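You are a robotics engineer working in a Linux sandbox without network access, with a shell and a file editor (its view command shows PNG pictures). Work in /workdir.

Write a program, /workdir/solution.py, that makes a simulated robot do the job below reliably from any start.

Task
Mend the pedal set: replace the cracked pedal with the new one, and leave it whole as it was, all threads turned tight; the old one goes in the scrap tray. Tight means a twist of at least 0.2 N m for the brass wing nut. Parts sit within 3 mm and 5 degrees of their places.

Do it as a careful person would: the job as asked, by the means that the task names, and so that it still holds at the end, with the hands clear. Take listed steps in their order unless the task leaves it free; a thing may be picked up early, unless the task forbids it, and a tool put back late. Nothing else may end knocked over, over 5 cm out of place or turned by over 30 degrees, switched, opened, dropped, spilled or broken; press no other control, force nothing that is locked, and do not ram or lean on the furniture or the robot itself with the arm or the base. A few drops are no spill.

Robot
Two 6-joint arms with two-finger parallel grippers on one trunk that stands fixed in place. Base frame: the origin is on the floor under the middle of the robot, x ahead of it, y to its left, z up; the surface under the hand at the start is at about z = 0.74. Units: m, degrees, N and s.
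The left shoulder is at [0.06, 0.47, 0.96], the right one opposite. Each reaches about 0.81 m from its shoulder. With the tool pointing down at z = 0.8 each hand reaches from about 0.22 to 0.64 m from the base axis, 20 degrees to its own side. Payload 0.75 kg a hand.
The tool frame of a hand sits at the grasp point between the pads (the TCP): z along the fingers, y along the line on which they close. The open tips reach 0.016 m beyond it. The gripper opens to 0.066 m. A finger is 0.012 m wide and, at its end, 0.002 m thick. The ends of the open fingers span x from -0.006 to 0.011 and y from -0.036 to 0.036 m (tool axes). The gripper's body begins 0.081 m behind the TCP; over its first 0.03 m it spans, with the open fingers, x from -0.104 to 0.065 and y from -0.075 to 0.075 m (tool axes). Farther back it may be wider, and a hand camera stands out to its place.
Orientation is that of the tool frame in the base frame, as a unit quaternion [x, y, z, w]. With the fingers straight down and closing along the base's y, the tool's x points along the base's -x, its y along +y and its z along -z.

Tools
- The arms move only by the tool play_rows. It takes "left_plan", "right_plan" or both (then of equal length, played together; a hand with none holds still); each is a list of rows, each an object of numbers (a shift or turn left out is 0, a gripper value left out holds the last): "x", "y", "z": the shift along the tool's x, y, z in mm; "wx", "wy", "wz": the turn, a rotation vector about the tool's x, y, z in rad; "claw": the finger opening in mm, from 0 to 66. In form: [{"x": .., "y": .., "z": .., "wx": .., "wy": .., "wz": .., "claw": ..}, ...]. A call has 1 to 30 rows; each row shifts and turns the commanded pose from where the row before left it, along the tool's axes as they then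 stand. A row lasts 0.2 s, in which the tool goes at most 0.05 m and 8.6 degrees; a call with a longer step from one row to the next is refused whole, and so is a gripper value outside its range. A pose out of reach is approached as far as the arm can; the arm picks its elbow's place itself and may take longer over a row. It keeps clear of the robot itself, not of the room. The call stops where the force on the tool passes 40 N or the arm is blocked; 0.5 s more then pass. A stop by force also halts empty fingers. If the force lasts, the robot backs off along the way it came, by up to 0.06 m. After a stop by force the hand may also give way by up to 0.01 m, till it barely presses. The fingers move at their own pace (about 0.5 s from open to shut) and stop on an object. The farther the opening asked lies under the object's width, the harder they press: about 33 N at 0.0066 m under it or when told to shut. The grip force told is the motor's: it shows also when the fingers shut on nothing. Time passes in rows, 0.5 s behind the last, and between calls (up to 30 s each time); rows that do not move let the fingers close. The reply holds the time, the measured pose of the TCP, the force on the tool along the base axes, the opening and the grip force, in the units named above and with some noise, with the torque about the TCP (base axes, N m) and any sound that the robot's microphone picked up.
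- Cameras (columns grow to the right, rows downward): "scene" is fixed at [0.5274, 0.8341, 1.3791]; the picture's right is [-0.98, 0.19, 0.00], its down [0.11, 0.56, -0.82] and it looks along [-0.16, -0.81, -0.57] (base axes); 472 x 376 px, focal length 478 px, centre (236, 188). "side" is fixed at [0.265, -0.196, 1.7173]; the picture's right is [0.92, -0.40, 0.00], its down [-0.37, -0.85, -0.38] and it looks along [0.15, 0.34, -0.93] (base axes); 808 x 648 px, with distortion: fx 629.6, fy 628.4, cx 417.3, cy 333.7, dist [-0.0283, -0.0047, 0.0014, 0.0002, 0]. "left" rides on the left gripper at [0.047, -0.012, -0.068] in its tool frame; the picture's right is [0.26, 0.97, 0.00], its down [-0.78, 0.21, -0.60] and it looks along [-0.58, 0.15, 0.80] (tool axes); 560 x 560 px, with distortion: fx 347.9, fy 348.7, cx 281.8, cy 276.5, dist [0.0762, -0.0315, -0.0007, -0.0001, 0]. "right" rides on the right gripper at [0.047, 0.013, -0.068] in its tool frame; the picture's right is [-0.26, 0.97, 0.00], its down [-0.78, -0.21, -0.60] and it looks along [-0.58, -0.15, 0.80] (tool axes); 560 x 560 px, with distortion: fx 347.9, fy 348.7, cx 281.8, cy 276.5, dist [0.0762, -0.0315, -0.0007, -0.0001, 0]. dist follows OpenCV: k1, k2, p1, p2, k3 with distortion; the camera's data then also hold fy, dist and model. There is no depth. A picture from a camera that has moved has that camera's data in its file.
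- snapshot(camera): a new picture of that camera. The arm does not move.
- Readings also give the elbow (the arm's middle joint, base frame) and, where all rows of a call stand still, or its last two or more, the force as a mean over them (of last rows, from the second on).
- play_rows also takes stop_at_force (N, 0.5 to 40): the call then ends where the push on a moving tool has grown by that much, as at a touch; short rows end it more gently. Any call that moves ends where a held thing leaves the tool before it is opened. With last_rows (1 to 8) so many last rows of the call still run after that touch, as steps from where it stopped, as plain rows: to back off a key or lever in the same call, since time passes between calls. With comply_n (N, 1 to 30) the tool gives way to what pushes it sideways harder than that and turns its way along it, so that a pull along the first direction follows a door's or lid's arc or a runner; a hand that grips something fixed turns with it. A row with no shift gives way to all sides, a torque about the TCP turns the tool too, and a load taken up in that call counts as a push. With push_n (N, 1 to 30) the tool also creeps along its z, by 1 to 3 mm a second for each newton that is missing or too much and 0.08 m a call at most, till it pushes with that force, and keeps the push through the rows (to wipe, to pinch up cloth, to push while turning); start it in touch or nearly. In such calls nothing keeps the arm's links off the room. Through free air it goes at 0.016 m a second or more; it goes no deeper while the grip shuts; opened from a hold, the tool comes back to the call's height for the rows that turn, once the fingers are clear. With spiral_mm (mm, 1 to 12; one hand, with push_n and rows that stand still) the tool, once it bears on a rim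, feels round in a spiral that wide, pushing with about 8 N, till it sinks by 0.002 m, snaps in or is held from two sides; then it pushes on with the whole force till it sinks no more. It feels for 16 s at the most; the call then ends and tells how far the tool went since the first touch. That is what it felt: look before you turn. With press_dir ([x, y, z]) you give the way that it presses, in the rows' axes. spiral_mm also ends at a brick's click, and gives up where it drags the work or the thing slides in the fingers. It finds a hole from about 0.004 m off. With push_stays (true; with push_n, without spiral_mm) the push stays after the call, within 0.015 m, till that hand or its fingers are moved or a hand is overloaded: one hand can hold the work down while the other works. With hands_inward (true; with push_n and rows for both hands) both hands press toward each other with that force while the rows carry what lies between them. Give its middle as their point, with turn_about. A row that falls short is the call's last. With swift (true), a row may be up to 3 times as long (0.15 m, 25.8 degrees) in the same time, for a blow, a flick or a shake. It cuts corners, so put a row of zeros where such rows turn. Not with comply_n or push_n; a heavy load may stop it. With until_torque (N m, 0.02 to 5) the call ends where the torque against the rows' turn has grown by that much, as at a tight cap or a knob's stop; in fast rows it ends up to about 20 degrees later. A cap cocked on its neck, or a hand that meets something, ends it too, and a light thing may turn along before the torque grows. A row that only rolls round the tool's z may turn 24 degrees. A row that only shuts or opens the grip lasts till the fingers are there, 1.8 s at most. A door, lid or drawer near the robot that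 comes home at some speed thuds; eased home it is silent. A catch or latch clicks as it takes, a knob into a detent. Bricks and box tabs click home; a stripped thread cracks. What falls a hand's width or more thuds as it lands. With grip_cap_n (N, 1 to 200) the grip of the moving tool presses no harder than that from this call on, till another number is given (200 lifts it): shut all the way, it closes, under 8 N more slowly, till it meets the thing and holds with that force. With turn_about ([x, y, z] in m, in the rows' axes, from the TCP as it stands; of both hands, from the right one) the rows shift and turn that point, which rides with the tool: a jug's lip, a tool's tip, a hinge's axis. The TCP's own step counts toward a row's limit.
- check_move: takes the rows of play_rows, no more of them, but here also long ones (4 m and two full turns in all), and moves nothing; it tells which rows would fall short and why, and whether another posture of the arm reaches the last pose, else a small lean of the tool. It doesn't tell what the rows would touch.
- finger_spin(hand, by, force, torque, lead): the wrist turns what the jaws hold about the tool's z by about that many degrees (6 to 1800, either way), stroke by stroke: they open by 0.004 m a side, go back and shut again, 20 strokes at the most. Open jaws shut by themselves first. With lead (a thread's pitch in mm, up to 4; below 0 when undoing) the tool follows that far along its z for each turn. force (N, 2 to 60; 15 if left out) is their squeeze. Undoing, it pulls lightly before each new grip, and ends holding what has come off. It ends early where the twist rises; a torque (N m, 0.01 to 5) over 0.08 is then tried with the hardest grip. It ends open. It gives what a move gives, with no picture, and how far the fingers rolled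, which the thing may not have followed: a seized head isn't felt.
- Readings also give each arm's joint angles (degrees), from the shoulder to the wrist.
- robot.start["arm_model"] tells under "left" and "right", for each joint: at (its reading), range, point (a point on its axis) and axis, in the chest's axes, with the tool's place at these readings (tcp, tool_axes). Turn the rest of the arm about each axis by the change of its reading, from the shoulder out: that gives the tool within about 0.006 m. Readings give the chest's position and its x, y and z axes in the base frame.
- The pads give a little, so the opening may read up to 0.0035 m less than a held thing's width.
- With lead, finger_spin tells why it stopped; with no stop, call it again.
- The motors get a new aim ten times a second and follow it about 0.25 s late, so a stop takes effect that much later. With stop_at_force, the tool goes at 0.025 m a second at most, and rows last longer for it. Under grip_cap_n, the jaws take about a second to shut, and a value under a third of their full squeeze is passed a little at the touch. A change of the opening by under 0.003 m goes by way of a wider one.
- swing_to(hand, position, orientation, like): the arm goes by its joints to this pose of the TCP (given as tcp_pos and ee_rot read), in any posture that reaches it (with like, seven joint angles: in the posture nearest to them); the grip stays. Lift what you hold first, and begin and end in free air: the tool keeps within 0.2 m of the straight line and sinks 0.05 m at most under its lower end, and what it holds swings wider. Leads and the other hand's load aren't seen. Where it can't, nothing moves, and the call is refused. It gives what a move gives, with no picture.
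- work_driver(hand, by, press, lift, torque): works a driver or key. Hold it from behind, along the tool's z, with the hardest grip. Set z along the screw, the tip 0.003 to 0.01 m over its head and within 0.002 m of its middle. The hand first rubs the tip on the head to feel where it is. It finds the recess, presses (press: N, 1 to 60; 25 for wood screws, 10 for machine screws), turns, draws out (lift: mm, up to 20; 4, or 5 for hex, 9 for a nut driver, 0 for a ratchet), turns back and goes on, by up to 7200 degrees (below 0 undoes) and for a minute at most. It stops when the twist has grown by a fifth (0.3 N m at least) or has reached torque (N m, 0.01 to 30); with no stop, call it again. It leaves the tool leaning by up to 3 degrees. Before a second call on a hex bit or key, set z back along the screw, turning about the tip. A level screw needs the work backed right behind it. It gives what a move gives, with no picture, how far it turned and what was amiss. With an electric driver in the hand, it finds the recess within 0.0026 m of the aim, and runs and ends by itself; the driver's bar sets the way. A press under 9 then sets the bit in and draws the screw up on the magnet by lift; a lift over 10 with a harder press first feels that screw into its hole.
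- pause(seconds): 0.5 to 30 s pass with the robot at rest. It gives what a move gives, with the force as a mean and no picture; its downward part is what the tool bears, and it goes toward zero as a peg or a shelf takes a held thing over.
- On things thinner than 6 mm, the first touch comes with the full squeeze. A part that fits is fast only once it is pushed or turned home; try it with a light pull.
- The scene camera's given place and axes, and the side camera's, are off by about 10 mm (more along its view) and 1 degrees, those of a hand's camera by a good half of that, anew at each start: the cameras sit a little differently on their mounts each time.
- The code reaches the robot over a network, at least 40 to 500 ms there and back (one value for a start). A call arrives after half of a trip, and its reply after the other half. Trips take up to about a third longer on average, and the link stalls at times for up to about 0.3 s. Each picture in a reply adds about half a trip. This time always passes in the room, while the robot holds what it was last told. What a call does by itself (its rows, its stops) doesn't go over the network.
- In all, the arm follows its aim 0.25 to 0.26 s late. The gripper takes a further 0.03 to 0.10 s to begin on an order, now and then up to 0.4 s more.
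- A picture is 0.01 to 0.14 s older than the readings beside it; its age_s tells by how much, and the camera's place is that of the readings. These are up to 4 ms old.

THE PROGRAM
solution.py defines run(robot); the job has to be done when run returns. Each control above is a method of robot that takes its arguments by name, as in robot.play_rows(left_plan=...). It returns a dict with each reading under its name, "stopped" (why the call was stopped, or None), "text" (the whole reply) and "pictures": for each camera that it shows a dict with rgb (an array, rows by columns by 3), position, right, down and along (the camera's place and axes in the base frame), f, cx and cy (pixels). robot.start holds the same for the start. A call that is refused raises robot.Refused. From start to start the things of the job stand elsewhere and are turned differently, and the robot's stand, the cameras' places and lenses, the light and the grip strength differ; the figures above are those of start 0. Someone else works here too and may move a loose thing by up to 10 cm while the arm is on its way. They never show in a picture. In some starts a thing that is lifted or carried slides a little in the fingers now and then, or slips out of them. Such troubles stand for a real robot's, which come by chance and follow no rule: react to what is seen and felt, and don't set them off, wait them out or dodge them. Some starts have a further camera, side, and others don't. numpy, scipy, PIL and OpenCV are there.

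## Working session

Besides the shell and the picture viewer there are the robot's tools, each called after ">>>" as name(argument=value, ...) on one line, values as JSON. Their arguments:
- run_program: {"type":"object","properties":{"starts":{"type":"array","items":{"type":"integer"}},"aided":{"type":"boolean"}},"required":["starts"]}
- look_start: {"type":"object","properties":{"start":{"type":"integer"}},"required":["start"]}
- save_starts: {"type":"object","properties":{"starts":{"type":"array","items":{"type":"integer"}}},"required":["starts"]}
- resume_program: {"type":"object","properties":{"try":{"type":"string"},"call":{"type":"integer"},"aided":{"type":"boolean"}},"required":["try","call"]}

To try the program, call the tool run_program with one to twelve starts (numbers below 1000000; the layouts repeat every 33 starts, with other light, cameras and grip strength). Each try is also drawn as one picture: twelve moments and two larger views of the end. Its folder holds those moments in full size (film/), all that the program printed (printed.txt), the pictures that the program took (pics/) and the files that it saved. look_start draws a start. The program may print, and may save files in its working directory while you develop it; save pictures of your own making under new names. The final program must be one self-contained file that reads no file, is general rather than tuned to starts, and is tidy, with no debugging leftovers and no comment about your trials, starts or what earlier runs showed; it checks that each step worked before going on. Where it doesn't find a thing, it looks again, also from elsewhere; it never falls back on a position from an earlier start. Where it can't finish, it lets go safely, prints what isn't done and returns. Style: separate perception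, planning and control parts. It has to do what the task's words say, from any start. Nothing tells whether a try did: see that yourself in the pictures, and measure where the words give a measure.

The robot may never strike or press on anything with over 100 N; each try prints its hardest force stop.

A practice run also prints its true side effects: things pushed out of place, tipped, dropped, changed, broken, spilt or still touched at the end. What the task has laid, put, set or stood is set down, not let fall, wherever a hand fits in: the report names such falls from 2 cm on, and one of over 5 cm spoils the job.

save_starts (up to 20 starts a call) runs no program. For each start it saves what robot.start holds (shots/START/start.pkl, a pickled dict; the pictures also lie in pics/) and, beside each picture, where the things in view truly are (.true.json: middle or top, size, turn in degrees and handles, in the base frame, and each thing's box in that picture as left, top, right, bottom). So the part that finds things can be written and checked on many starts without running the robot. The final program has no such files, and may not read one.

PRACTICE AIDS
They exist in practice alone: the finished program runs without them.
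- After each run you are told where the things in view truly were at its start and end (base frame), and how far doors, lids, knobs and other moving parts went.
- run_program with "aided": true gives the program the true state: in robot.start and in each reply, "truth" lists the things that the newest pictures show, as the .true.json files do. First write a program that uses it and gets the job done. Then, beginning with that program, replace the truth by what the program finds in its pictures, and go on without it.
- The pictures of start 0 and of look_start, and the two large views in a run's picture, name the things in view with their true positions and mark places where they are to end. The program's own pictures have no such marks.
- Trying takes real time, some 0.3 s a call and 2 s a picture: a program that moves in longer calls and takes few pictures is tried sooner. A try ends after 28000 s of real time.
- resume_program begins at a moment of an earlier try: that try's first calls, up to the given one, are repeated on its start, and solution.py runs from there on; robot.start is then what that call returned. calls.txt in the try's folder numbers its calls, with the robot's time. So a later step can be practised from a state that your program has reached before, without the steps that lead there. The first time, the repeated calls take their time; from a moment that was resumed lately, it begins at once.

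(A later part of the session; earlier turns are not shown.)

```bash
cd /workdir && cat src/d_finding.py
```

```text
# ======================================================================================
# Perception: finding things on the bench and in the hand
# ======================================================================================

# The stretch of bench in front of the robot: least and greatest x and y.
ZONE = np.array([[0.255, -0.46], [0.66, 0.50]])
# How far a view's pose may be off (m, rad) with the joints' offsets known, and without.
STEADY, SHAKY = (0.0003, 0.0012), (0.006, 0.03)
HALF_TURN = level(0, 0, 0, np.pi)


def upright(pose):
    return level(*pose[:2, 3], BENCH, yaw_of(pose))


def lies_flat(pose):
    return pose[2, 3] < BENCH + 0.003 and tilt_of(pose) < rad(10)


def apart(A, B):
    """How far two poses of a thing differ over the bench, a hand's width from its middle."""
    ends = [[-0.09, 0, 0], [0.09, 0, 0]]
    return float(np.linalg.norm((apply(A, ends) - apply(B, ends))[:, :2], axis=1).max())


def plane_grid(low, high, cell, z):
    xs, ys = (np.arange(a, b, cell) for a, b in zip(low, high))
    return np.stack(np.meshgrid(xs, ys, [z], indexing="ij"), -1)[:, :, 0]


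def bench_likeness(view):
    """For each pixel: 1 where the grey-blue bench shows, -1 where a thing does, else 0."""
    eye = view.pose[:3, 3]
    known = view.free * (view.rays() @ [eye[2] - BENCH, 0, view.front + 0.003 - eye[0]] > 0)
    log = np.log(view.image + 10)
    warmth, light = log[..., 0] - log[..., 2], log.mean(2)
    uv = view.project(plane_grid(*ZONE, 0.006, BENCH).reshape(-1, 3))
    uv = uv[(sample(known, uv) > 0.9) & (abs(sample(light, uv) - 4.75) < 0.8)]
    if len(uv) < 20:
        return np.zeros_like(view.free)
    warmths, lights = sample(warmth, uv), sample(light, uv)
    bench = warmths < np.percentile(warmths, 12) + 0.06
    warmth, light = warmth - np.median(warmths[bench]), light - np.median(lights[bench])
    likeness = np.minimum.reduce([(0.15 - warmth) / 0.05, (0.42 - light) / 0.08,
                                  (light + 1.0) / 0.15])
    return (np.clip(likeness, -1, 1) * known).astype(np.float32)


def seen_from_above(view, image, grid):
    ahead = apply(inv(view.pose), grid)[..., 2] > 0.03
    return sample(image, view.project(grid)) * ahead


def front_edge(views):
    """The x of the bench's front edge: the farthest step in colour that runs all along it."""
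    grid, steps = plane_grid((0.15, -0.4), (0.4, 0.4), 0.004, BENCH), []
    for view in views:
        colour = sample(np.log(view.image + 10), view.project(grid))
        usable = ((seen_from_above(view, view.free, grid)[:-4] > 0.9)
                  & (seen_from_above(view, bench_likeness(view), grid)[4:] > 0.9))
        steps.append(np.where(usable, np.linalg.norm(colour[4:] - colour[:-4], axis=2), -1))
    steps = np.hstack(steps)
    seen, sharp = (steps >= 0).sum(1), (steps > 0.15).sum(1)
    rows = np.flatnonzero((sharp > 0.6 * seen) & (sharp > 60))
    return float(grid[rows[-1] + 1, 0, 0]) if len(rows) else None


def fill_hulls(mask, hulls, value=1):
    """Fill the convex hull of each set of (row, column) places."""
    for points in hulls:
        hull = cv2.convexHull(np.round(points[:, ::-1] * 16).astype(np.int32))
        cv2.fillConvexPoly(mask, hull, value, cv2.LINE_8, 4)
    return mask


def silhouette_matches(view, likeness, shape, guess, radius, yaws, count):
    """Poses near the guess in which the shape covers things and has bench all round it."""
    corners = shape.corners
    extent = np.linalg.norm(corners[..., :2], axis=2).max()
    cell = float(np.clip(extent / 50, 0.001, 0.003))
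    height = guess[2, 3] + corners[..., 2].max() * 0.45
    half = int((extent + corners[..., 2].max()) / cell) + 6
    steps = np.ceil(np.broadcast_to(radius, 2) / cell).astype(int)
    low = guess[:2, 3] - (steps + half) * cell
    grid = plane_grid(low, guess[:2, 3] + (steps + half + 0.5) * cell, cell, height)
    picture, eye = seen_from_above(view, likeness, grid).astype(np.float32), view.pose[:3, 3]
    scores = []
    for yaw in yaws:
        points = apply(level(*guess[:3, 3], yaw), corners) - eye
        points = eye[:2] + points[..., :2] * (height - eye[2]) / np.minimum(points[..., 2:], -0.01)
        inside = fill_hulls(np.zeros((2 * half + 1,) * 2, np.uint8),
                            (points - guess[:2, 3]) / cell + half)
        ring = cv2.dilate(inside, np.ones((9, 9), np.uint8)) - inside
        kernel = (ring / max(ring.sum(), 1) - inside / max(inside.sum(), 1)) / 2
        scores.append(cv2.matchTemplate(picture, kernel.astype(np.float32), cv2.TM_CCORR))
    scores = np.array(scores)
    offsets = (np.moveaxis(np.indices(scores.shape[1:]), 0, -1) - steps) * cell
    scores -= 0.03 * np.linalg.norm(offsets / radius, axis=2)
    matches = []
    for _ in range(count):
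        k, i, j = np.unravel_index(scores.argmax(), scores.shape)
        if scores[k, i, j] < 0.15:
            break
        matches.append(level(*(guess[:2, 3] + offsets[i, j]), guess[2, 3], yaws[k]))
        near = np.linalg.norm(offsets - offsets[i, j], axis=2) < extent / 2
        scores[(abs(wrap(yaws - yaws[k])) < rad(35))[:, None, None] & near] = -1
    return matches


def track(views, shape, guess, reaches=(12, 8, 5, 3, 2), jitter=STEADY, leeway=0.01):
    """The pose of an upright thing that is within a few millimetres of the guess."""
    def standing(x):
        return guess @ level(x[0], x[1], 0, x[2])

    fit = refine(views, shape, lambda x, view: inv(view.pose) @ standing(x), np.zeros(3),
                 [leeway, leeway, leeway * 20], reaches, jitter=jitter)
    return standing(fit.x), fit


def agreement(view, likeness, shape, placing):
    """How well the shape covers things and has bench round it, and how much of it is in sight."""
    corners = apply(placing, shape.corners)
    corners = corners[corners[..., 2].min(1) > 0.02]
    border = 140
    hulls = np.clip(view.pixels(corners)[..., ::-1], -2000, 2000) + border
    likeness = np.pad(likeness, border)
    inside = fill_hulls(np.zeros(likeness.shape, np.uint8), hulls)
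    width = int(np.clip(0.008 * view.focal[0] / norm(placing[:3, 3]), 4, 20))
    ring = cv2.dilate(inside, np.ones((2 * width + 1,) * 2, np.uint8)) - inside
    inside, ring = likeness[inside > 0], likeness[ring > 0]
    known = np.count_nonzero(inside)
    score = ring.sum() / max(np.count_nonzero(ring), 1) - inside.sum() / max(known, 1)
    return score / 2, known / max(len(inside), 1)


class Sighting(NamedTuple):
    pose: np.ndarray      # the thing's frame in the base frame
    placing: np.ndarray   # the same in camera axes
    whole: float          # how much of it is in sight


def find(view, kind, guess=None, radius=0.13, turn=np.pi, jitter=STEADY, twins=()):
    """Where a thing stands on the bench, near the guess and not where a twin does, or None."""
    if guess is None:
        guess, radius = level(*ZONE.mean(0), BENCH, 0), (ZONE[1] - ZONE[0]) / 2
    likeness = bench_likeness(view)
    turn = min(turn, kind.period / 2)
    yaws = yaw_of(guess) + np.arange(-turn, turn, rad(4))
    poses = silhouette_matches(view, likeness, kind.shape, guess, radius, yaws, 4)
    best, found = 0.0, None
    for pose in poses:
        yaws = yaw_of(pose) + rad(np.arange(-6, 6.1, 1.5))
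        for pose in silhouette_matches(view, likeness, kind.shape, pose, 0.025, yaws, 1):
            pose, fit = track([view], kind.shape, pose, jitter=jitter)
            score, whole = agreement(view, likeness, kind.shape, fit.placings[0])
            merit = score + 0.5 * fit.share + 0.2 * whole
            if DEBUG > 2: print('   cand %.2f whole %.2f share %.2f n %d' % (score, whole, fit.share, fit.count), pose[:2, 3] * 1e3, '%.0f' % np.degrees(yaw_of(pose)))
            sure = score > 0.55 and fit.share > max(0.4, 1.2 - score) and fit.count >= 35
            if sure and merit > best and all(norm((pose - T)[:3, 3]) > 0.015 for T in twins):
                best, found = merit, Sighting(pose, fit.placings[0], whole)
    return found


def right_way_round(views, housing):
    """The housing's pose, or that turned by half, whichever has the pedals where they show."""
    maps = [bench_likeness(view) for view in views]
    return max((housing, housing @ HALF_TURN), key=lambda pose: sum(
        agreement(view, likeness, HOUSING.shape, inv(view.pose) @ pose)[0]
        for view, likeness in zip(views, maps)))


def dull_slots(view, housing):
    """The slots whose pedals show in the view and have lost their shine, as a cracked one has."""
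    eye, shine = apply(inv(housing), view.pose[:3, 3]), {}
    for slot in SLOTS:
        pad = np.array([[1.2 * slot, y, PEDAL_SEAT + 0.0064] for y in (-0.12, -0.135)])
        uv = view.project(apply(housing, pad))
        if sample(view.free, uv).min() > 0.9 and not HOUSING.shape.hidden(pad, eye).any():
            shine[slot] = sample(view.image[..., 0], uv).mean()
    return [slot for slot, value in shine.items() if value < 0.5 * max(shine.values())]


def by_pins(view, placing):
    """A pedal's frame in tool axes, shifted along it to where its pins show, or None.

    The pins mirror what is round them, and are best known by the white streak along each.
    """
    def streak(side):
        across = side * np.linspace(0.012, 0.0165, 6)[:, None]
        uv = view.project(apply(pose, top + np.stack(np.broadcast_arrays(across, along, 0), -1)))
        white = ((sample(view.image[..., 2], uv) / 255) ** 1.5).mean(0)
        white = cv2.GaussianBlur(white[None], (0, 0), 1.5)[0]
        seen = cv2.erode(sample(view.free, uv).min(0)[None], np.ones((1, 13)))[0] > 0.9
        return np.where(seen, white - np.maximum(np.roll(white, 6), np.roll(white, -6)), np.nan)[8:-8]

    pose, along, axis = view.tool @ placing, np.arange(-0.018, 0.018, 0.0002), [0, PIVOT_Y, 0.006]
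    to_eye = unit(apply(inv(pose), view.pose[:3, 3]) - axis)
    top = axis + 0.0027 * unit((to_eye + pose[2, :3]) * [0, 1, 1])
    both = np.array([streak(-1), streak(1)])
    score = np.where(np.isnan(both).any(0), 0.6 * np.nan_to_num(both).sum(0), np.nan_to_num(both).min(0))
    if DEBUG: print('  pins %.2f %.1f' % (score.max(), along[8 + score.argmax()] * 1e3))
    return placing @ shift(0, along[8 + score.argmax()]) if score.max() > 0.07 else None


def fit_held(view, kind, start, leeway, sliding=None):
    """The frame in tool axes of a thing between the pads, near `start`, and how well it fits."""
    def held(v):
        return twist(np.r_[v[:5], 0]) @ start @ level(0, 0, 0, v[5])

    prior = [sliding or leeway, 0.0002, 0.003, 0.1 if kind is WINGS else 0.004, 15 * leeway,
             0.2 if kind is NUT else 0.005]
    fit = refine([view], kind.shape, lambda v, view: inv(view.mount) @ held(v), np.zeros(6), prior,
                 (10, 6, 4, 2.5, 2), jitter=(0.0002, 0.003))
    return held(fit.x), fit


def best_fit(found):
    return max(found, key=lambda item: item[1].share * min(item[1].count, 40))


def find_held(view, kind, expected):
    """The frame of a held thing in tool axes: much as expected, unless it has clearly slid."""
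    def best(starts, leeway):
        return best_fit(fit_held(view, kind, twist(np.array([x, 0, z, 0, rad(pitch), 0])) @ expected
                                 @ level(0, 0, 0, rad(spin)), leeway, sliding)
                        for x, z, pitch in starts for spin in ((0, -22, 22) if kind is NUT else (0,)))

    pinned = by_pins(view, expected) if kind is PEDAL else None
    expected, sliding, slides = (expected, None, (-0.006, 0.006)) if pinned is None else (pinned, 0.0003, [0])
    firm, fit = best([(0, 0, 0)], 0.001 if kind in (NUT, WINGS) else 0.0003)
    slid, other = best([(0, 0, 0), *product(slides, (0, 0.005), (-6, 0, 6))], 0.003)
    if max(fit.share, other.share) < 0.5 and kind in (PEDAL, BAR, COVER):
        sliding = None
        slid, other = best(product((-0.02, -0.01, 0, 0.01, 0.02), (0, 0.005), range(-32, 33, 8)), 0.003)
    if DEBUG: print('  held firm %.2f %d' % (fit.share, fit.count), untwist(firm @ inv(expected)) * 1e3, 'slid %.2f %d' % (other.share, other.count), untwist(slid @ inv(expected)) * 1e3, 'SLID' * (other.share > fit.share + 0.15))
    found = slid if other.share > max(fit.share + 0.15, 0.6) else firm
    pinned = by_pins(view, found) if kind is PEDAL else None
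    return found if pinned is None else pinned


def held_elsewhere(view, kind, expected):
    """Whether a long thing is clearly held at another place along it than was meant."""
    way = expected[:3, :3] @ kind.grip[:3, 0]
    found = {x: fit_held(view, kind, shift(*(x * way)) @ expected, 0.002)
             for x in 0.006 * np.arange(-16, 17)}
    near = best_fit(item for x, item in found.items() if abs(x) < 0.007)[1]
    far = best_fit(item for x, item in found.items() if abs(x) > 0.013)[1]
    if DEBUG: print('  along near %.2f %d far %.2f %d' % (near.share, near.count, far.share, far.count))
    return far.share > max(near.share + 0.1, 0.65) and far.count > near.count


def find_dragged(view, kind, expected):
    """The pose of a thing that stands on the bench and may have twisted in the fingers."""
    pose, fit = max((track([view], kind.shape, upright(expected) @ level(0, 0, 0, rad(turn)))
                     for turn in range(-24, 25, 4)), key=lambda found: found[1].count)
    if DEBUG: print('  dragged %.2f %d' % (fit.share, fit.count), untwist(inv(expected) @ pose) * 1e3)
    return raised(pose, expected[2, 3] - BENCH) if fit.share > 0.6 and fit.count > 25 else expected


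def find_seated_nut(view, guess):
    """The pose of a nut on its stud, whichever way its wings point, or None."""
    pose, fit = max((track([view], NUT.shape, guess @ level(0, 0, 0, yaw), (12, 7, 4, 2.5, 2))
                     for yaw in rad(np.arange(-80, 81, 20))), key=lambda found: found[1].count)
    if DEBUG: print('  seated nut %.2f %d' % (fit.share, fit.count), untwist(inv(guess) @ pose)[[0, 1, 5]] * 1e3)
    return pose if fit.share > 0.7 and fit.count >= 35 else None


def find_stud(view, foot):
    """How far a bare stud is from the frame `foot`, or None: it is less red than the cover."""
    def mean(image, mask):
        return cv2.filter2D(image * view.free, -1, mask.astype(np.float32) / mask.sum())

    log, top = np.log(view.image + 10), STUD_TOP - COVER_TOP
    paleness = log[..., 1] - log[..., 0]
    around = apply(foot, np.c_[circle(0.01, 40), np.zeros(40)])
    paleness -= np.median(sample(paleness, view.project(around)))
    points = apply(foot, [(*p, z) for radius, z in ((0.003, 0), (0.003, top - 0.003), (0.002, top))
                          for p in circle(radius, 16)])
    outline = view.project(points) - view.project(points.mean(0))
    inside = fill_hulls(np.zeros((81, 81), np.uint8), [outline[:, ::-1] + 40])
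    ring = cv2.dilate(inside, np.ones((9, 9), np.uint8)) - inside
    shifts = plane_grid((-0.008, -0.008), (0.008, 0.008), 0.0002, 0).reshape(-1, 3)
    uv = view.project(points.mean(0) + shifts)
    score = sample(mean(paleness, inside) - mean(paleness, ring), uv)
    best = score.argmax()
    in_sight = sample(mean(1, inside), uv)[best]
    if DEBUG: print('  stud %.2f %.2f' % (score[best], in_sight), shifts[best] * 1e3)
    return shifts[best] if score[best] > 0.07 and in_sight > 0.9 else None


def is_below(view, kind, pose):
    """Whether the little that shows past a held thing agrees with a red thing at that pose."""
    log = np.log(view.image + 10)
    red = (log[..., 0] - log[..., 1:].max(2) > 0.4) & (view.free > 0)
    corners = apply(inv(view.pose) @ pose, kind.shape.corners)
    corners[..., 2] = np.maximum(corners[..., 2], 0.02)
    inside = fill_hulls(np.zeros(red.shape, np.uint8), view.pixels(corners)[..., ::-1]) * view.free > 0
    if DEBUG: print('  below', (red & inside).sum() / max((red | inside).sum(), 1), inside.sum())
    return (red & inside).sum() >= 0.6 * (red | inside).sum()


def hide(view, shape, pose):
    for corners in apply(inv(view.pose) @ pose, shape.corners):
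        view.hide(cv2.convexHull(view.pixels(corners).astype(np.float32))[:, 0], 6)


class BenchMap:
    """Which cells of the zone are known to hold nothing but the things of the job."""

    CELL = 0.004

    def __init__(self, front=0.0):
        self.front = front
        self.corner = np.maximum(ZONE[0], [front + 0.005, -np.inf])
        self.grid = plane_grid(self.corner, ZONE[1], self.CELL, BENCH)
        self.bare = np.zeros(self.grid.shape[:2], bool)

    def footprint(self, things):
        mask = np.zeros(self.bare.shape, np.uint8)
        for shape, pose in things:
            fill_hulls(mask, (apply(pose, shape.corners)[..., :2] - self.corner) / self.CELL)
        return mask

    def note(self, view):
        self.bare |= seen_from_above(view, bench_likeness(view), self.grid) > 0.5

    def claim(self, shape, pose):
        """Take it that there is bench under a thing and closely round it."""
        self.bare |= cv2.dilate(self.footprint([(shape, pose)]), np.ones((11, 11), np.uint8)) > 0

    def distance_from(self, things):
        return cv2.distanceTransform(1 - self.footprint(things), cv2.DIST_L2, 5) * self.CELL

    def room(self, things, edge=True):
        """How far each cell is from the things, from all else, and from the zone's edge."""
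        _, labels, stats, _ = cv2.connectedComponentsWithStats((~self.bare).astype(np.uint8))
        stain = stats[:, cv2.CC_STAT_AREA] * self.CELL ** 2 < 0.0005
        free = (self.bare | stain[labels]) & (self.footprint(things) == 0)
        free = np.pad(free, 1, constant_values=not edge).astype(np.uint8)
        return cv2.distanceTransform(free, cv2.DIST_L2, 5)[1:-1, 1:-1] * self.CELL

    def clutter(self):
        """All that is not known to be bare bench, as one thing made of blocks."""
        shape, cells = Shape(), self.grid[1::3, 1::3][self.room([], edge=False)[1::3, 1::3] == 0]
        shape.solids = cells[:, None] + [[-0.006, -0.006, 0], [0.006, 0.006, 0.045]]
        return [(shape, np.eye(4))] if len(cells) else []
```

```bash
cd /workdir && cat src/n_skills.py
```

```text
# ======================================================================================
# Control: looking, taking and laying down
# ======================================================================================

CARRY_HEIGHT = BENCH + STUD_TOP + 0.012


class Hands:
    """Both arms, and what they can do with any of the things."""

    def __init__(self, robot):
        self.scene = Scene()
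        self.arms = {hand: Arm(robot, hand) for hand in ("left", "right")}
        self.calibrated = set()
        self.early_views = []           # kept until the two arms agree on where things are
        for hand, arm in self.arms.items():
            view = View(robot.start["pictures"][hand])
            view.joints, view.width = arm.joints, arm.width
            arm.mount = find_mount(hand, [view], arm.width)[0]
            arm.lens = arm.settle(view)

    def park(self, arm):
        T = downward([0.3, arm.chain.shoulder[1], 1.0])
        if norm((T - arm.pose)[:3, 3]) > 0.03:
            arm.travel(T, BENCH + 0.19)

    def use(self, hand):
        """The arm, with the other one out of its way."""
        self.park(self.arms["left" if hand == "right" else "right"])
        return self.arms[hand]

    def look(self, arm, T=None):
        """A view, from T if that is given; it also tells how a held thing now sits."""
        if T is not None:
            arm.travel(T)
            if not arm.load and arm.width < OPEN - 0.003:
                arm.claw(OPEN)
        view = arm.look()
        view.front = self.scene.bench.front
        if arm.load:
            arm.held = find_held(view, self.scene.kind(arm.load), arm.held)
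            hide(view, KINDS[arm.load].shape, view.tool @ arm.held)
        if self.early_views is None:
            self.scene.bench.note(view)
        else:
            self.early_views.append((arm, view))
        return view

    def seek(self, arm, name):
        """Find a thing that stands on the bench."""
        if not self.spot(arm, name):
            raise Stuck(f"the {name} is not to be found")
        return self.scene.poses[name]

    def spot(self, arm, name):
        """Look for a thing on the bench, where it was or else anywhere in the zone; True if found."""
        kind, guess = self.scene.kind(name), self.scene.poses.get(name)
        jitter = STEADY if arm.hand in self.calibrated else SHAKY
        turn = rad(80) if guess is not None and name in ("housing", "cover") else np.pi
        if guess is None and (seen := find(arm.lens, kind, jitter=SHAKY)):
            guess = seen.pose
        patch = np.array(list(product((-0.13, 0.13), (-0.13, 0.0, 0.13), [0.0])))
        stations = sorted((np.array([0.45, y, BENCH]) for y in (-0.26, -0.03, 0.2)),
                          key=lambda p: abs(p[1] - (arm.chain.shoulder[1] / 2 if guess is None
                                                    else guess[1, 3])))
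        aimed = guess is not None
        for _ in range(7):
            if not aimed and not stations:
                break
            points = (apply(guess, kind.shape.corners).reshape(-1, 3) if aimed
                      else stations.pop(0) + patch)
            distance = 0.17 if kind is NUT and aimed else 0.29
            seen = None
            for T in islice(overviews(arm, points, distance), 2):
                seen = find(self.look(arm, T), kind, guess, 0.13 if aimed else 0.25, turn, jitter,
                            self.scene.twins(name))
                if seen:
                    break
            if DEBUG: print(' seek', name, aimed, seen and (seen.pose[:2, 3] * 1e3, '%.1f' % np.degrees(yaw_of(seen.pose)), '%.2f' % seen.whole))
            if seen and (seen.whole > 0.85 or aimed and norm((seen.pose - guess)[:2, 3]) < 0.02):
                self.scene.poses[name] = seen.pose
                self.scene.bench.claim(kind.shape, seen.pose)
                return True
            aimed, guess = seen is not None, seen.pose if seen else guess
        return False

    def search(self, arm, name, near):
        """Look round about a pose for a part that may lie anyhow and on anything; True if found."""
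        def views_of(points, distance, count):
            views = [self.look(arm, T) for T in islice(overviews(arm, points, distance), count)]
            for view, twin in product(views, scene.twins(name)):
                hide(view, kind.shape, twin)
            return views

        scene, kind = self.scene, KINDS[name]
        patch = plane_grid((-0.1, -0.1), (0.11, 0.11), 0.1, BENCH + 0.03).reshape(-1, 3)
        views = views_of(patch + [*near[:2, 3], 0], 0.29, 3)
        pose = find_fallen(views, kind, near, 0.12) if views else None
        if pose is not None and kind is NUT:
            views += views_of(apply(pose, kind.shape.corners).reshape(-1, 3), 0.17, 2)
            pose = find_fallen(views, kind, pose, 0.02)
        if pose is not None:
            scene.note_fallen(name, pose)
        return pose is not None

    def find_again(self, arm, name, last):
        """See where a part has come to lie that was last known to be at a pose."""
        scene = self.scene
        scene.forget(name)
        if self.search(arm, name, last):
            return
        scene.poses[name] = upright(last)
        if self.spot(arm, name):
            last = scene.poses[name]
            if KINDS[name] is not NUT or self.search(arm, name, last):
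                return
        for aside in circle(0.15, 6):
            if self.search(self.use("left" if last[1, 3] + aside[1] > 0 else "right"), name,
                           shift(*aside) @ last):
                return
        raise Stuck(f"the {name} is not to be found")

    def locate(self, name):
        """Look anew where a loose part lies."""
        arm, last = self.use(HAND_FOR[name]), self.scene.poses[name]
        if lies_flat(last) and not self.spot(arm, name):
            self.find_again(arm, name, last)

    def calibrate(self, arm, name):
        """Learn the camera's mount and the joints' offsets from views all round a thing."""
        kind = self.scene.kind(name)
        for count in (6, 7, 10, 10):
            guess = self.seek(arm, name)
            views = [self.look(arm, T)
                     for T in calibration_views(arm, apply(guess, [0, 0, 0.04]), count)]
            if len(views) < 4:
                break
            arm.mount = find_mount(arm.hand, views, arm.width)[0]
            result = find_offsets(arm.chain, arm.mount, arm.offsets,
                                  [arm.settle(view) for view in views], kind, guess)
            if result:
                arm.offsets, self.scene.poses[name] = result
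                self.calibrated.add(arm.hand)
                return [arm.settle(view) for view in views]
        raise Stuck(f"the {arm.hand} hand's camera gives no steady view of the {name}")

    def agree(self, name, seen_by):
        """Let both arms see one thing, and set their first joints' offsets so that they agree.

        `seen_by` tells for each thing which hand has found it.
        """
        scene, arms = self.scene, self.arms
        right = self.seek(self.use("right"), name)
        left = self.seek(self.use("left"), name)
        turns = first_joint_offsets([arms["left"].chain, arms["right"].chain], [left, right])
        if turns is None:
            raise Retry(f"the hands do not agree where the {name} is")
        moves = {}
        for hand, turn in zip(("left", "right"), turns):
            before = arms[hand].pose
            arms[hand].offsets[0] += turn
            moves[hand] = arms[hand].pose @ inv(before)
        for thing, hand in {**seen_by, name: "left"}.items():
            scene.poses[thing] = moves[hand] @ scene.poses[thing]

    def map_bench(self):
        """Find the bench's front edge, and begin the map of the bench with the views so far."""
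        scene, arm = self.scene, self.use("left")
        strip = np.array(list(product((0.2, 0.33), (0.0, 0.15, 0.3), [BENCH])))
        further = overviews(arm, strip, 0.29)
        while not (front := front_edge([arm.settle(view) for arm, view in self.early_views])):
            if (T := next(further, None)) is None:
                raise Stuck("the edge of the bench is not to be found")
            self.look(arm, T)
        scene.bench = BenchMap(front)
        for shape, pose in scene.things():
            scene.bench.claim(shape, pose)
        for _, view in self.early_views:
            view.front = front
            scene.bench.note(view)
        self.early_views = None

    def sight(self, view, name, guess):
        """The exact pose of a thing in a close view, if it is about where it was, or None."""
        kind = self.scene.kind(name)
        if name == "housing":
            pose, fit = track([view], kind.shape, guess, (20, 12, 8, 5, 3, 2))
            if DEBUG: print('  track share %.2f n %d' % (fit.share, fit.count), fit.x * 1e3, fit.spread * 1e3)
            return pose if fit.share > 0.6 and fit.count > 30 else None
        if name in self.scene.holds or not lies_flat(guess):
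            pose, fit = track_freely([view], kind.shape.plain(), guess, 0.001, (12, 8, 5, 3, 2))
            if DEBUG: print('  track freely %.2f n %d' % (fit.share, fit.count), fit.x * 1e3, fit.spread * 1e3)
            return pose if fit.share > 0.5 and fit.count > 20 else None
        seen = find(view, kind, guess, 0.02, rad(12))
        if DEBUG and seen: print('  recheck', name, untwist(inv(guess) @ seen.pose)[[0, 1, 5]] * 1e3)
        return seen.pose if seen and apart(seen.pose, guess) < 0.012 + 0.03 * (kind is NUT) else None

    def still_there(self, arm, name):
        """Look from close by whether a thing rests where it was, and note its exact place."""
        scene = self.scene
        whole = "housing" if name in scene.seated else name
        for _ in range(3):
            view, guess = self.look(arm), scene.poses[whole]
            if (pose := self.sight(view, whole, guess)) is None:
                break
            scene.poses[whole] = pose
            if norm((pose - guess)[:2, 3]) < 0.0025:
                break
        if pose is None and whole != "housing" and (name in scene.holds or not lies_flat(guess)):
            raise Lost(arm, name, guess)
        if pose is None:
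            hover, width = arm.pose, arm.width
            if not self.spot(arm, whole) or norm(
                    untwist(inv(guess) @ scene.poses[whole]) * [1, 1, 1, 0.1, 0.1, 0.1]) > 0.006:
                return False
            arm.claw(min(width, OPEN))
            arm.travel(hover)
        return name == whole or KINDS[name] is not NUT or self.nut_as_known(arm, view, name)

    def nut_as_known(self, arm, view, name):
        """Note exactly how a nut sits on its stud; True if its wings point the way they did."""
        scene, guess = self.scene, self.scene.pose(name)
        pose = find_seated_nut(view, guess)
        if pose is None or norm((pose - scene.place(name))[:2, 3]) > 0.005:
            raise Lost(arm, name, guess)
        scene.askew[name] = inv(scene.place(name)) @ pose
        return abs(yaw_of(inv(guess) @ pose)) < rad(15)

    def reach_round(self, arm, name, grip):
        """Bring the open fingers round a thing."""
        arm.claw(self.scene.kind(name).opening)
        arm.travel(raised(self.scene.pose(name) @ grip, HOVER))
        if not self.still_there(arm, name):
            raise Retry(f"the {name} was not where it had been")
        T = self.scene.pose(name) @ grip
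        arm.go(raised(T, 0.022), within=0.0012)
        arm.strain[:] = 0
        arm.go(T, step=0.006)
        if not arm.stopped and arm.miss(T) < 0.008:
            arm.go(T, within=0.001, step=0.006)
        if DEBUG: print('  reach', name, untwist(inv(T) @ arm.pose) * 1e3)
        if arm.stopped or arm.miss(T) > 0.004:
            arm.blocked += [T] * (name not in self.scene.seated)
            arm.relax()
            arm.go(raised(T, HOVER), step=0.02)
            raise Retry(f"the fingers do not get round the {name}")

    def pinch(self, arm, name):
        """Shut the fingers, and make sure that the thing is between them."""
        if arm.resistance(0) > 0.003:
            arm.relax()
        arm.claw(0)
        arm.strain[:] = 0
        if DEBUG > 1: print('  width', arm.width)
        if arm.stopped or abs(arm.width - self.scene.kind(name).width) > 0.003:
            self.let_go(arm, name)
            if name in self.scene.holds:
                raise Lost(arm, name, self.scene.poses[name])
            raise Retry(f"the fingers did not get the {name}")

    def grasp(self, arm, name, grip):
        self.reach_round(arm, name, grip)
        self.pinch(arm, name)
        held, wanted = inv(arm.pose) @ self.scene.pose(name), inv(grip)
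        arm.held = shift(held[0, 3] - wanted[0, 3], 0, held[2, 3] - wanted[2, 3]) @ wanted
        if (KINDS[name] is not NUT and name not in self.scene.seated
                and held_elsewhere(arm.look(), KINDS[name], arm.held)):
            self.let_go(arm, name)
            raise Retry(f"the {name} was moved as the fingers came")
        arm.load = name

    def let_go(self, arm, name):
        arm.claw(np.clip(arm.width + 0.012, self.scene.kind(name).opening, OPEN))
        arm.go(raised(arm.pose, HOVER), step=0.02)

    def lift(self, arm):
        """Lift what is held straight up, until it is above all else."""
        self.scene.forget(arm.load)
        arm.go(raised(arm.pose, CARRY_HEIGHT - arm.load_bottom), step=0.01)
        self.look(arm)
        self.ease_up(arm, CARRY_HEIGHT)

    def ease_up(self, arm, z):
        """Raise the held part by small steps and keep it level, so that it does not bind."""
        for _ in range(12):
            pose = arm.load_pose
            if arm.load_bottom > z - 0.007:
                return
            goal = level(*pose[:3, 3], yaw_of(pose)) if tilt_of(pose) < rad(12) else pose
            arm.bring(raised(goal, min(0.01, z - arm.load_bottom)), step=0.003)
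            if DEBUG: print('   ease', (arm.load_pose - pose)[:3, 3] * 1e3, arm.force)
            if arm.resistance(0) > 0.012:
                arm.relax()
            self.look(arm)
        name = arm.load
        arm.relax()
        self.let_go(arm, name)
        raise Stuck(f"the {name} has jammed")

    def carry(self, arm, pose):
        """Bring the held thing to a pose, high enough on the way."""
        T, points = pose @ inv(arm.held), apply(arm.held, KINDS[arm.load].shape.points)
        hang = max(-(points @ arm.chain.forward(q + arm.offsets)[2, :3]).min()
                   for q in arm.path(T, 0.04))
        arm.travel(T, CARRY_HEIGHT + hang, 0.018)

    def lay(self, arm, pose):
        name = arm.load
        self.carry(arm, raised(pose, 0.03))
        self.look(arm)
        arm.bring(raised(pose, 0.008), within=0.0015, step=0.01)
        arm.bring(raised(pose, -0.0005), step=0.003)
        if arm.load_pose[2, 3] - pose[2, 3] > 0.002:
            arm.bring(raised(pose, -0.0005), step=0.003)
        if DEBUG: print('  lay', name, untwist(inv(pose) @ arm.load_pose) * 1e3, arm.force)
        self.scene.poses[name] = pose
        self.let_go(arm, name)

    def move(self, arm, name, grip, goal):
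        self.grasp(arm, name, grip)
        self.lift(arm)
        self.lay(arm, goal)

    def slide(self, arm, name, grip, route, within=0.004):
        """Slide a thing over the bench along a route that begins where it lies."""
        def holding(pose):
            T = pose @ inv(arm.held)
            return raised(T, arm.pose[2, 3] - T[2, 3])

        self.grasp(arm, name, grip)
        off = inv(route[0]) @ self.scene.poses[name]
        way = [pose @ blend(off, np.eye(4), k / len(route)) for k, pose in enumerate(route[1:], 2)]
        for part in np.array_split(way, (len(way) + 1) // 2):
            arm.go_by([holding(pose) for pose in part], step=0.008)
            if DEBUG > 1: print('   slide', untwist(inv(part[-1]) @ arm.load_pose) * 1e3, arm.force, np.degrees(arm.strain), arm.width)
        square, back = arm.held, unit((route[-2] - route[-1])[:3, 3])
        for sweeps_left in range(4, -1, -1) if name == "housing" else ():
            arm.held = inv(arm.pose) @ find_dragged(arm.look(), HOUSING, arm.load_pose)
            if DEBUG: print('  slid', name, untwist(inv(route[-1]) @ arm.load_pose) * 1e3, arm.force, arm.width, arm.resistance(0))
            if (apart(arm.load_pose, route[-1]) < within or not sweeps_left
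                    or abs(yaw_of(inv(square) @ arm.held)) > rad(6)):
                break
            run_up = 0.75 * RUN_IN + 2 * min(arm.resistance(0), 0.02)
            arm.go_by([shift(*(run_up * back)) @ holding(route[-1]), holding(route[-1])], step=0.008)
        self.scene.poses[name] = upright(arm.load_pose)
        arm.relax()
        self.let_go(arm, name)

    def withdraw(self, arm):
        """Draw back a hand that has lost its part."""
        arm.relax()
        arm.claw(np.clip(arm.width, 0.012, OPEN))
        arm.go(raised(arm.pose, HOVER), step=0.02)
```

```bash
cd /workdir && cat src/m_arm.py src/o_fitting.py src/p_threads.py
```

```text
# ======================================================================================
# Control: one arm
# ======================================================================================

ROW_KEYS = ("x", "y", "z", "wx", "wy", "wz")


class Stuck(Exception):
    """The job cannot go on."""


class Retry(Exception):
    """A step went wrong in a way that a new look and a new try may mend."""


class Lost(Retry):
    """A part has slipped out of the arm's fingers or off its place, somewhere near `last`."""

    def __init__(self, arm, name, last):
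        super().__init__(f"the {name} is not where it should be")
        self.arm, self.name, self.last = arm, name, last


class Arm:
    """Knows where its tool truly is, and allows for the sag and friction of its soft joints."""

    def __init__(self, robot, hand):
        self.robot, self.hand = robot, hand
        chest = frame(np.array(robot.start["chest axes"]).T, robot.start["chest position"])
        self.chain = Chain(robot.start["arm_model"][hand], chest)
        self.offsets = np.zeros(6)
        self.mount = camera_mount(hand)
        self.slack = np.zeros(6)        # the joints' aims beyond their sag, within friction's play
        self.strain = np.zeros(6)       # and beyond that, where the tool is held back
        self.picture_shifts = []
        self.blocked = []               # poses that the tool has failed to get to
        self.lens = None
        self.load = None                # the name of the thing in the fingers
        self.held = np.eye(4)           # and its frame in tool axes
        self.take(robot.start)

    def take(self, reply):
        def told(name):
            return reply[f"{self.hand}_{name}"]

        self.read = frame(Rotation.from_quat(told("ee_rot")).as_matrix(), told("tcp_pos"))
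        self.joints = self.chain.inverse(self.read, rad(told("joint angles"))[Chain.JOINTS])
        self.width = told("gripper_width")
        self.force, self.torque = np.array(told("force")), np.array(told("wrist_torque"))
        self.stopped = reply.get("stopped")
        if self.stopped:
            self.slack[:] = self.strain[:] = 0

    @property
    def pose(self):
        return self.chain.forward(self.joints + self.offsets)

    @property
    def load_pose(self):
        return self.pose @ self.held

    @property
    def load_bottom(self):
        return apply(self.load_pose, KINDS[self.load].shape.points)[:, 2].min()

    def play(self, rows, **options):
        before = self.width
        self.take(self.robot.play_rows(**{self.hand + "_plan": rows}, **options))
        if self.load and self.width < max(min(KINDS[self.load].width, before) - 0.005, 0.005):
            name, self.load = self.load, None
            raise Lost(self, name, self.load_pose)

    def claw(self, width):
        self.load = None
        self.play([{"claw": 1000 * width}])

    def look(self):
        view = View(self.robot.snapshot(camera=self.hand)["pictures"][self.hand])
        told = view.pose @ inv(camera_mount(self.hand))
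        self.picture_shifts.append(told[:3, 3] - self.read[:3, 3])
        told[:3, 3] -= np.median(self.picture_shifts, 0)
        view.joints = self.chain.inverse(told, self.joints)
        view.width = self.width
        return self.settle(view)

    def settle(self, view):
        """Give the view the camera's pose as best known, and leave the fingers out of it."""
        view.tool = self.chain.forward(view.joints + self.offsets)
        view.mount, view.pose = self.mount, view.tool @ self.mount
        view.clear()
        hide_fingers(view, self.mount, view.width)
        return view

    def solve(self, T):
        """The joint readings at which the tool truly is at T."""
        seed = self.joints + self.offsets
        turned = self.chain.forward(seed)
        z = T[:3, 2]
        lean = rotation(np.cross(turned[:3, 2], z) / max(0.5, np.sqrt((1 + turned[:3, 2] @ z) / 2)))
        q = self.chain.inverse(frame(lean @ turned[:3, :3], T[:3, 3]), seed)
        q = self.chain.inverse(T, self.chain.roll_to(q, T)) - self.offsets
        q[5] = wrap(q[5])
        return q

    def margin(self, T):
        """How far the pose is from being out of reach, or from where the wrist flips over.

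        0.01 m counts as much as 5 degrees.
        """
        if self.chain.stretch(T) > 0:
            return -self.chain.stretch(T)
        q = self.solve(T)
        low, high = self.chain.limits.T
        room = min(*(q - low), *(high - q), q[4] * np.cos(q[3]) - rad(8))
        return min(-self.chain.stretch(T), room * 0.01 / rad(5))

    def path(self, T, step, joints=None):
        """Joint readings along the straight way to T; the last joint turns evenly."""
        joints = self.joints if joints is None else joints
        q, way = joints + self.offsets, []
        start, T = self.chain.forward(q), self.chain.within_reach(T)
        goal = self.solve(T)
        swing = np.arccos(np.clip(start[:3, 2] @ T[:3, 2], -1, 1))
        roll = goal[5] - joints[5]
        turn = np.hypot(abs(roll) + abs(goal[0] - joints[0]), swing)
        count = int(max(norm(T[:3, 3] - start[:3, 3]) / step, turn / rad(6.5))) + 1
        for t in np.arange(1, count) / count:
            now = self.chain.forward(q)
            z = unit(start[:3, 2] + t * (T[:3, 2] - start[:3, 2]))
            there = frame(rotation(np.cross(now[:3, 2], z)) @ now[:3, :3],
                          start[:3, 3] + t * (T[:3, 3] - start[:3, 3]))
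            q = self.chain.inverse(self.chain.within_reach(there), q)
            q[5] = joints[5] + self.offsets[5] + t * roll
            way.append(q - self.offsets)
        return way + [goal]

    def lag(self, q):
        """How far the joints' aims lie from their readings at rest: middle and half range."""
        arm = norm((apply(self.chain.forward(q), [0, 0, -0.15]) - self.chain.shoulder)[:2])
        return (rad([0, -2.3 * arm, -0.55, 0, 0, 0]),
                rad([0.27, 1.5 * arm, 0.43, 0.18, 0.13, 0.4]))

    def follow(self, way, lead=1.0):
        """Play a list of joint readings; `lead` is the share of the friction's play taken up."""
        while way and not self.play_part(way[:24], lead):
            way = way[24:]

    def play_part(self, way, lead):
        q, before, slack = self.joints, self.joints, self.slack.copy()
        aims = [q + self.lag(q)[0] + slack]
        for goal in way:
            sag, band = self.lag(goal)
            push = np.clip((goal - q) / rad(0.12), -1, 1)
            slack = np.clip(slack + lead * (push * band - abs(push) * slack), -band, band)
            q = goal
            aims.append(q + sag + slack)
        if self.play_aims(np.array(aims) + self.strain):
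            return True
        ahead, moved = slack + q - self.joints, self.joints - before
        seen = np.clip(ahead, -band, band)
        sure = 0.7 * np.clip((abs(moved) - rad(0.15)) / rad(0.3), 0, 1)
        self.slack = seen + sure * (np.where(slack * moved > 0, np.sign(moved) * band, seen) - seen)
        self.strain += ahead - self.slack
        return False

    def play_aims(self, aims):
        """Move the joints' aims from the first of the list through the rest; True if stopped."""
        poses, rows = [self.chain.forward(q) for q in aims], []
        for last, aim in zip(poses, poses[1:]):
            move = untwist(inv(last) @ aim)
            parts = int(max(norm(move[:3]) / 0.049, norm(move[3:]) / rad(8.4))) + 1
            for k in range(parts):
                part = untwist(inv(blend(last, aim, k / parts)) @ blend(last, aim, (k + 1) / parts))
                rows.append(dict(zip(ROW_KEYS, map(float, np.r_[1000 * part[:3], part[3:]]))))
        for k in range(0, len(rows), 30):
            self.play(rows[k:k + 30])
            if self.stopped:
                return True
        return False

    def relax(self):
        """Take back what the aims have run ahead since the strain was last set to zero."""
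        rest = self.joints + self.lag(self.joints)[0]
        self.play_aims(np.linspace(rest + self.slack + self.strain, rest, 4))
        self.slack[:] = self.strain[:] = 0

    def miss(self, T):
        error = untwist(inv(self.pose) @ T)
        return max(norm(error[:3]), 0.06 * norm(error[3:]))

    def resistance(self, since):
        """How much farther the aim has run ahead of the tool than when the strain was `since`."""
        return norm(self.chain.forward(self.joints, True)[1][:3] @ (self.strain - since))

    def go(self, T, within=None, step=0.03):
        """Go straight to T, and with `within` correct until that near or held back."""
        self.follow(self.path(T, step))
        strain = self.strain.copy()
        for _ in range(5 if within else 0):
            if self.stopped or self.miss(T) < within or self.resistance(strain) > 0.005:
                break
            self.follow(self.path(T, step), lead=0.7)

    def bring(self, pose, within=None, step=0.03):
        """The same for the thing in the fingers."""
        self.go(pose @ inv(self.held), within, step)

    def go_by(self, poses, step=0.03):
        way = [self.joints]
        for T in poses:
            way += self.path(T, step, way[-1])
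        self.follow(way[1:])

    def travel(self, T, height=CLEAR_HEIGHT + FINGER_TIP, step=0.04):
        """Go to T; where it is not straight above or below, no lower than `height` on the way."""
        now = self.pose
        if norm((T - now)[:2, 3]) < 0.012 and norm(rotvec(now[:3, :3].T @ T[:3, :3])) < rad(6):
            return self.go(T, step=step)
        height = max(height, *(CLEAR_HEIGHT + end[2, 3] - lowest_of_body(end) for end in (now, T)))
        first = [raised(now, height - now[2, 3])] if now[2, 3] < height - 0.003 else []
        last = [raised(T, height - T[2, 3])] if T[2, 3] < height - 0.003 else []
        self.go_by(first + last + [T], step)

    def roll(self, angle):
        """Turn the last joint alone, about the tool's z."""
        count = int(abs(angle) / rad(22)) + 1
        self.play([{"wz": angle / count}] * count)
        self.slack[5] = self.lag(self.joints)[1][5] * np.sign(angle) * self.chain.roll_sense


# ======================================================================================
# Control: fitting parts into the housing
# ======================================================================================

# For each kind of part: the narrow places on its way down, each as the height over the bench at
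# which it may catch and that at which it is through; and the points of its underside that may.
OVER_STUD = ((STUD_TOP, STUD_TOP - 0.003),)
GATES = {PEDAL: (((RIM_TOP, 0.053), (0.0435, 0.037)), [[0, -0.06, 0], [0, 0.06, 0]]),
         BAR: (OVER_STUD, [[-STUD_X, 0, 0], [STUD_X, 0, 0]]),
         COVER: (OVER_STUD, [[-STUD_X, PIVOT_Y, 0], [STUD_X, PIVOT_Y, 0]]),
         NUT: (OVER_STUD, [[0, 0, 0]])}
SEARCH = np.vstack([np.zeros((2, 2)), circle(0.0012, 6)[[0, 3, 1, 4, 2, 5]]])


def at_height(pose, height):
    return raised(pose, BENCH + height - pose[2, 3])


def load_height(arm):
    return arm.load_pose[2, 3] - BENCH


def aim(hands, arm):
    """With the part over its place, see anew how it is held and where the housing is."""
    scene, view = hands.scene, hands.look(arm)
    if arm.load != "cover":
        pose, fit = track([view], scene.kind("housing").shape, scene.poses["housing"], (8, 5, 3, 2))
        if DEBUG: print('  aim track share %.2f n %d' % (fit.share, fit.count), fit.x * 1e3, fit.spread * 1e3)
        if fit.share > 0.6 and fit.count > 30:
            scene.poses["housing"] = pose
    if KINDS[arm.load] is NUT and (off := find_stud(view, scene.place(arm.load))) is not None:
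        scene.poses["housing"] = shift(*off) @ scene.poses["housing"]


def rub(arm, goal, radius):
    """Move the part once round the goal, bearing lightly on what it has met."""
    T = at_height(goal, load_height(arm) - 0.001) @ inv(arm.held)
    arm.go_by([shift(*step) @ T for step in [*circle(radius, 8), (0, 0)]])


def peck(arm, goal, catch, through):
    """Lower the part at the goal, and where it catches rub it lightly round; True if it went."""
    arm.bring(at_height(goal, catch + 0.003), within=0.0007, step=0.004)
    if DEBUG: print('   above', untwist(inv(at_height(goal, catch)) @ arm.load_pose) * 1e3)
    arm.strain[:] = 0
    arm.bring(at_height(goal, through - 0.002), step=0.002)
    for radius in (0.0015, 0.0025):
        if DEBUG: print('     at', untwist(inv(at_height(goal, catch)) @ arm.load_pose) * 1e3, arm.force)
        if load_height(arm) >= through:
            rub(arm, goal, radius)
    if load_height(arm) >= through:
        arm.relax()
    return load_height(arm) < through


def swing_in(hands, arm, goal, catch, ends):
    """Make sure that a long part has not caught at one end; swing that end until it drops in."""
    span, depth, swings = norm(np.subtract(*ends)), 0.0075, [0.0045, 0.0035, 0.0025, 0.0025]
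    while True:
        arm.bring(at_height(goal, catch - depth), step=0.002)
        hands.look(arm)
        heights = apply(arm.load_pose, ends)[:, 2] - BENCH - catch
        if DEBUG: print('   ends', heights * 1e3, arm.force)
        if heights.max() < -0.007 or not swings:
            return heights.max() < -0.007
        if np.ptp(heights) < 0.006 and depth < 0.011:
            depth = 0.011
            continue
        pivot, turn = shift(*ends[heights.argmin()]), swings.pop() / span
        arm.go_by([at_height(goal, catch - 0.006) @ pivot @ level(0, 0, 0, side * turn)
                   @ inv(pivot) @ inv(arm.held) for side in (0, 1, -1, 0)], step=0.0006)


def lower_home(arm, goal):
    """Lower a part that is in its guides to the goal, or as far as it goes easily."""
    radii = [0.0025, 0.0015]
    for _ in range(12):
        left, before = arm.load_pose[2, 3] - goal[2, 3], arm.pose
        if left < 0.001:
            break
        step = min(left + 0.0015, 0.01 if left < 0.03 else 0.005)
        arm.go(raised(before, -step), step=0.003)
        if DEBUG: print('   down %.1f' % (1e3 * (arm.load_pose[2, 3] - goal[2, 3])), arm.force)
        if before[2, 3] - arm.pose[2, 3] < max(0.0005, step - 0.005, step / 4):
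            if left < 0.004 or not radii:
                break
            rub(arm, goal, radii.pop())


def insert(hands, arm, offset):
    """Bring the held part to a pose `offset` from its place; True if it got there.

    A part that has swivelled much between the fingers is not tried.
    """
    scene, name = hands.scene, arm.load
    gates, points = GATES[KINDS[name]]
    over = gates[0][0] + (0.034 if KINDS[name] is NUT else 0.016)

    def passes(gate):
        return (any(peck(arm, shift(*aside) @ seat, *gate) for aside in SEARCH)
                and (gate != gates[0] or len(points) == 1 or swing_in(hands, arm, seat, gate[0], points)))

    hands.carry(arm, at_height(scene.place(name) @ offset, over))
    for _ in range(3):
        aim(hands, arm)
        if -arm.held[2, 2] < np.cos(rad(12)):
            break
        seat = scene.place(name) @ offset
        if all(map(passes, gates)):
            lower_home(arm, seat)
            hands.look(arm)
            off = apply(arm.load_pose, points) - apply(seat, points)
            if DEBUG: print('   home', off.ravel() * 1e3)
            if off[:, 2].mean() < 0.004 and off[:, 2].max() < 0.006 and abs(off[:, :2]).max() < 0.0065:
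                scene.seated.add(name)
                scene.askew[name] = offset
                return True
        hands.ease_up(arm, BENCH + over)
    return False


def in_bearing(hands, arm, name):
    """Whether the pins of a pedal below the hand show in the groove of the bearing blocks."""
    scene, view = hands.scene, hands.look(arm)
    if (pose := hands.sight(view, "housing", scene.poses["housing"])) is not None:
        scene.poses["housing"] = pose
    seat = inv(view.tool) @ scene.place(name)
    seen = by_pins(view, seat)
    return seen is not None and norm((seen - seat)[:3, 3]) < 0.003


# ======================================================================================
# Control: the wing nuts
# ======================================================================================

PAST_WINGS = 0.052                  # the opening at which the fingers can pass the wings
TIGHT = 0.42                        # N m beyond the wrist's own friction


def room_to_roll(arm, T, sense):
    """How far the wrist is, at T, from where a half turn of a nut best begins."""
    return abs(arm.solve(T)[5] + sense * arm.chain.roll_sense * np.pi / 2)


def nut_grip(arm, pose, sense):
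    return min((grip for _, grip in nut_grips(sense)),
               key=lambda grip: room_to_roll(arm, pose @ grip, sense))


def thread_start(arm, place):
    """How best to set the held nut on its stud: its frame in that of its place."""
    return min((level(0, 0, THREAD, yaw) for yaw in rad(np.arange(0, 360, 15))),
               key=lambda T: room_to_roll(arm, place @ T @ inv(arm.held), ON))


def reach_back(hands, arm, name, grip, before, sense):
    """After a half turn from `before`: note where the nut is now, open and go back for the next."""
    scene = hands.scene
    askew = inv(scene.place(name)) @ scene.pose(name)
    askew[:2, 3] = apply(inv(scene.place(name)), (before + arm.pose)[:3, 3] / 2)[:2]
    askew[2, 3] = np.clip(askew[2, 3] - sense * PITCH / 2, 0, THREAD)
    scene.askew[name] = askew
    if DEBUG > 1: print('   stroke', arm.width, apply(inv(scene.pose(name) @ grip), [before[:3, 3], arm.pose[:3, 3]]).ravel() * 1e3)
    arm.claw(PAST_WINGS)
    if (off := norm((arm.pose - scene.pose(name))[:2, 3])) > 0.003:
        arm.go(shift(*(scene.pose(name) - arm.pose)[:2, 3]) @ arm.pose, within=off / 3)
    arm.roll(-sense * np.pi)
    if arm.miss(scene.pose(name) @ grip) > 0.0015:
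        arm.go(scene.pose(name) @ grip, within=0.001)


def comes_away(arm):
    """Pull lightly; True if the nut follows."""
    low = arm.pose
    for _ in range(2):
        arm.go(raised(low, 0.008), step=0.004)
        if DEBUG: print('  pull', (arm.pose - low)[:3, 3] * 1e3, arm.force)
        if arm.pose[2, 3] - low[2, 3] > 0.005:
            return True
    arm.relax()
    arm.go(low, step=0.004)
    return False


def unscrew(hands, arm, name):
    """Turn a nut off its stud by half turns, and keep hold of it."""
    grip, spare = nut_grip(arm, hands.scene.pose(name), OFF), 0
    hands.reach_round(arm, name, grip)
    for _ in range(30):
        hands.pinch(arm, name)
        before = arm.pose
        arm.roll(OFF * np.pi)
        spare += (hands.scene.pose(name) - hands.scene.place(name))[2, 3] > THREAD - PITCH / 4
        if spare % 3 == 2 and comes_away(arm):
            arm.load, arm.held = name, inv(grip)
            return
        reach_back(hands, arm, name, grip, before, OFF)
    hands.let_go(arm, name)
    raise Stuck(f"the {name} does not come off")


def tighten(arm, first, idle):
    """Turn on in small steps; True once the twist is enough, else end half a turn from `first`."""
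    twists = []
    for _ in range(120):
        arm.play([{"wz": rad(2)}, {}, {}, {}])
        twists.append(arm.torque[2] - idle)
        turned = abs(arm.joints[5] - first)
        if len(twists) >= 4 and np.mean(twists[-4:]) > TIGHT:
            if DEBUG: print('  tight', '%.2f' % idle, np.array(twists), '%.0f' % np.degrees(turned), arm.width)
            return True
        if turned > rad(235):
            break
    if DEBUG: print('  not tight', '%.2f' % idle, np.array(twists))
    arm.roll(np.pi - turned)
    return False


def screw_on(hands, arm, name):
    """Turn a nut that sits on its stud down by half turns, until it is tight."""
    grip, idle = nut_grip(arm, hands.scene.pose(name), ON), [0.15]
    hands.reach_round(arm, name, grip)
    for stroke in range(24):
        hands.pinch(arm, name)
        before, first = arm.pose, arm.joints[5]
        arm.play([{"wz": np.pi / 30}] * 30, until_torque=0.15)
        if not arm.stopped:
            idle.append(arm.torque[2])
        elif tighten(arm, first, np.median(idle)):
            if DEBUG: print('  strokes', stroke, apply(inv(hands.scene.place(name)), arm.pose[:3, 3]) * 1e3)
            hands.let_go(arm, name)
            return
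        reach_back(hands, arm, name, grip, before, ON)
    hands.let_go(arm, name)
    raise Stuck(f"the {name} does not take")
```

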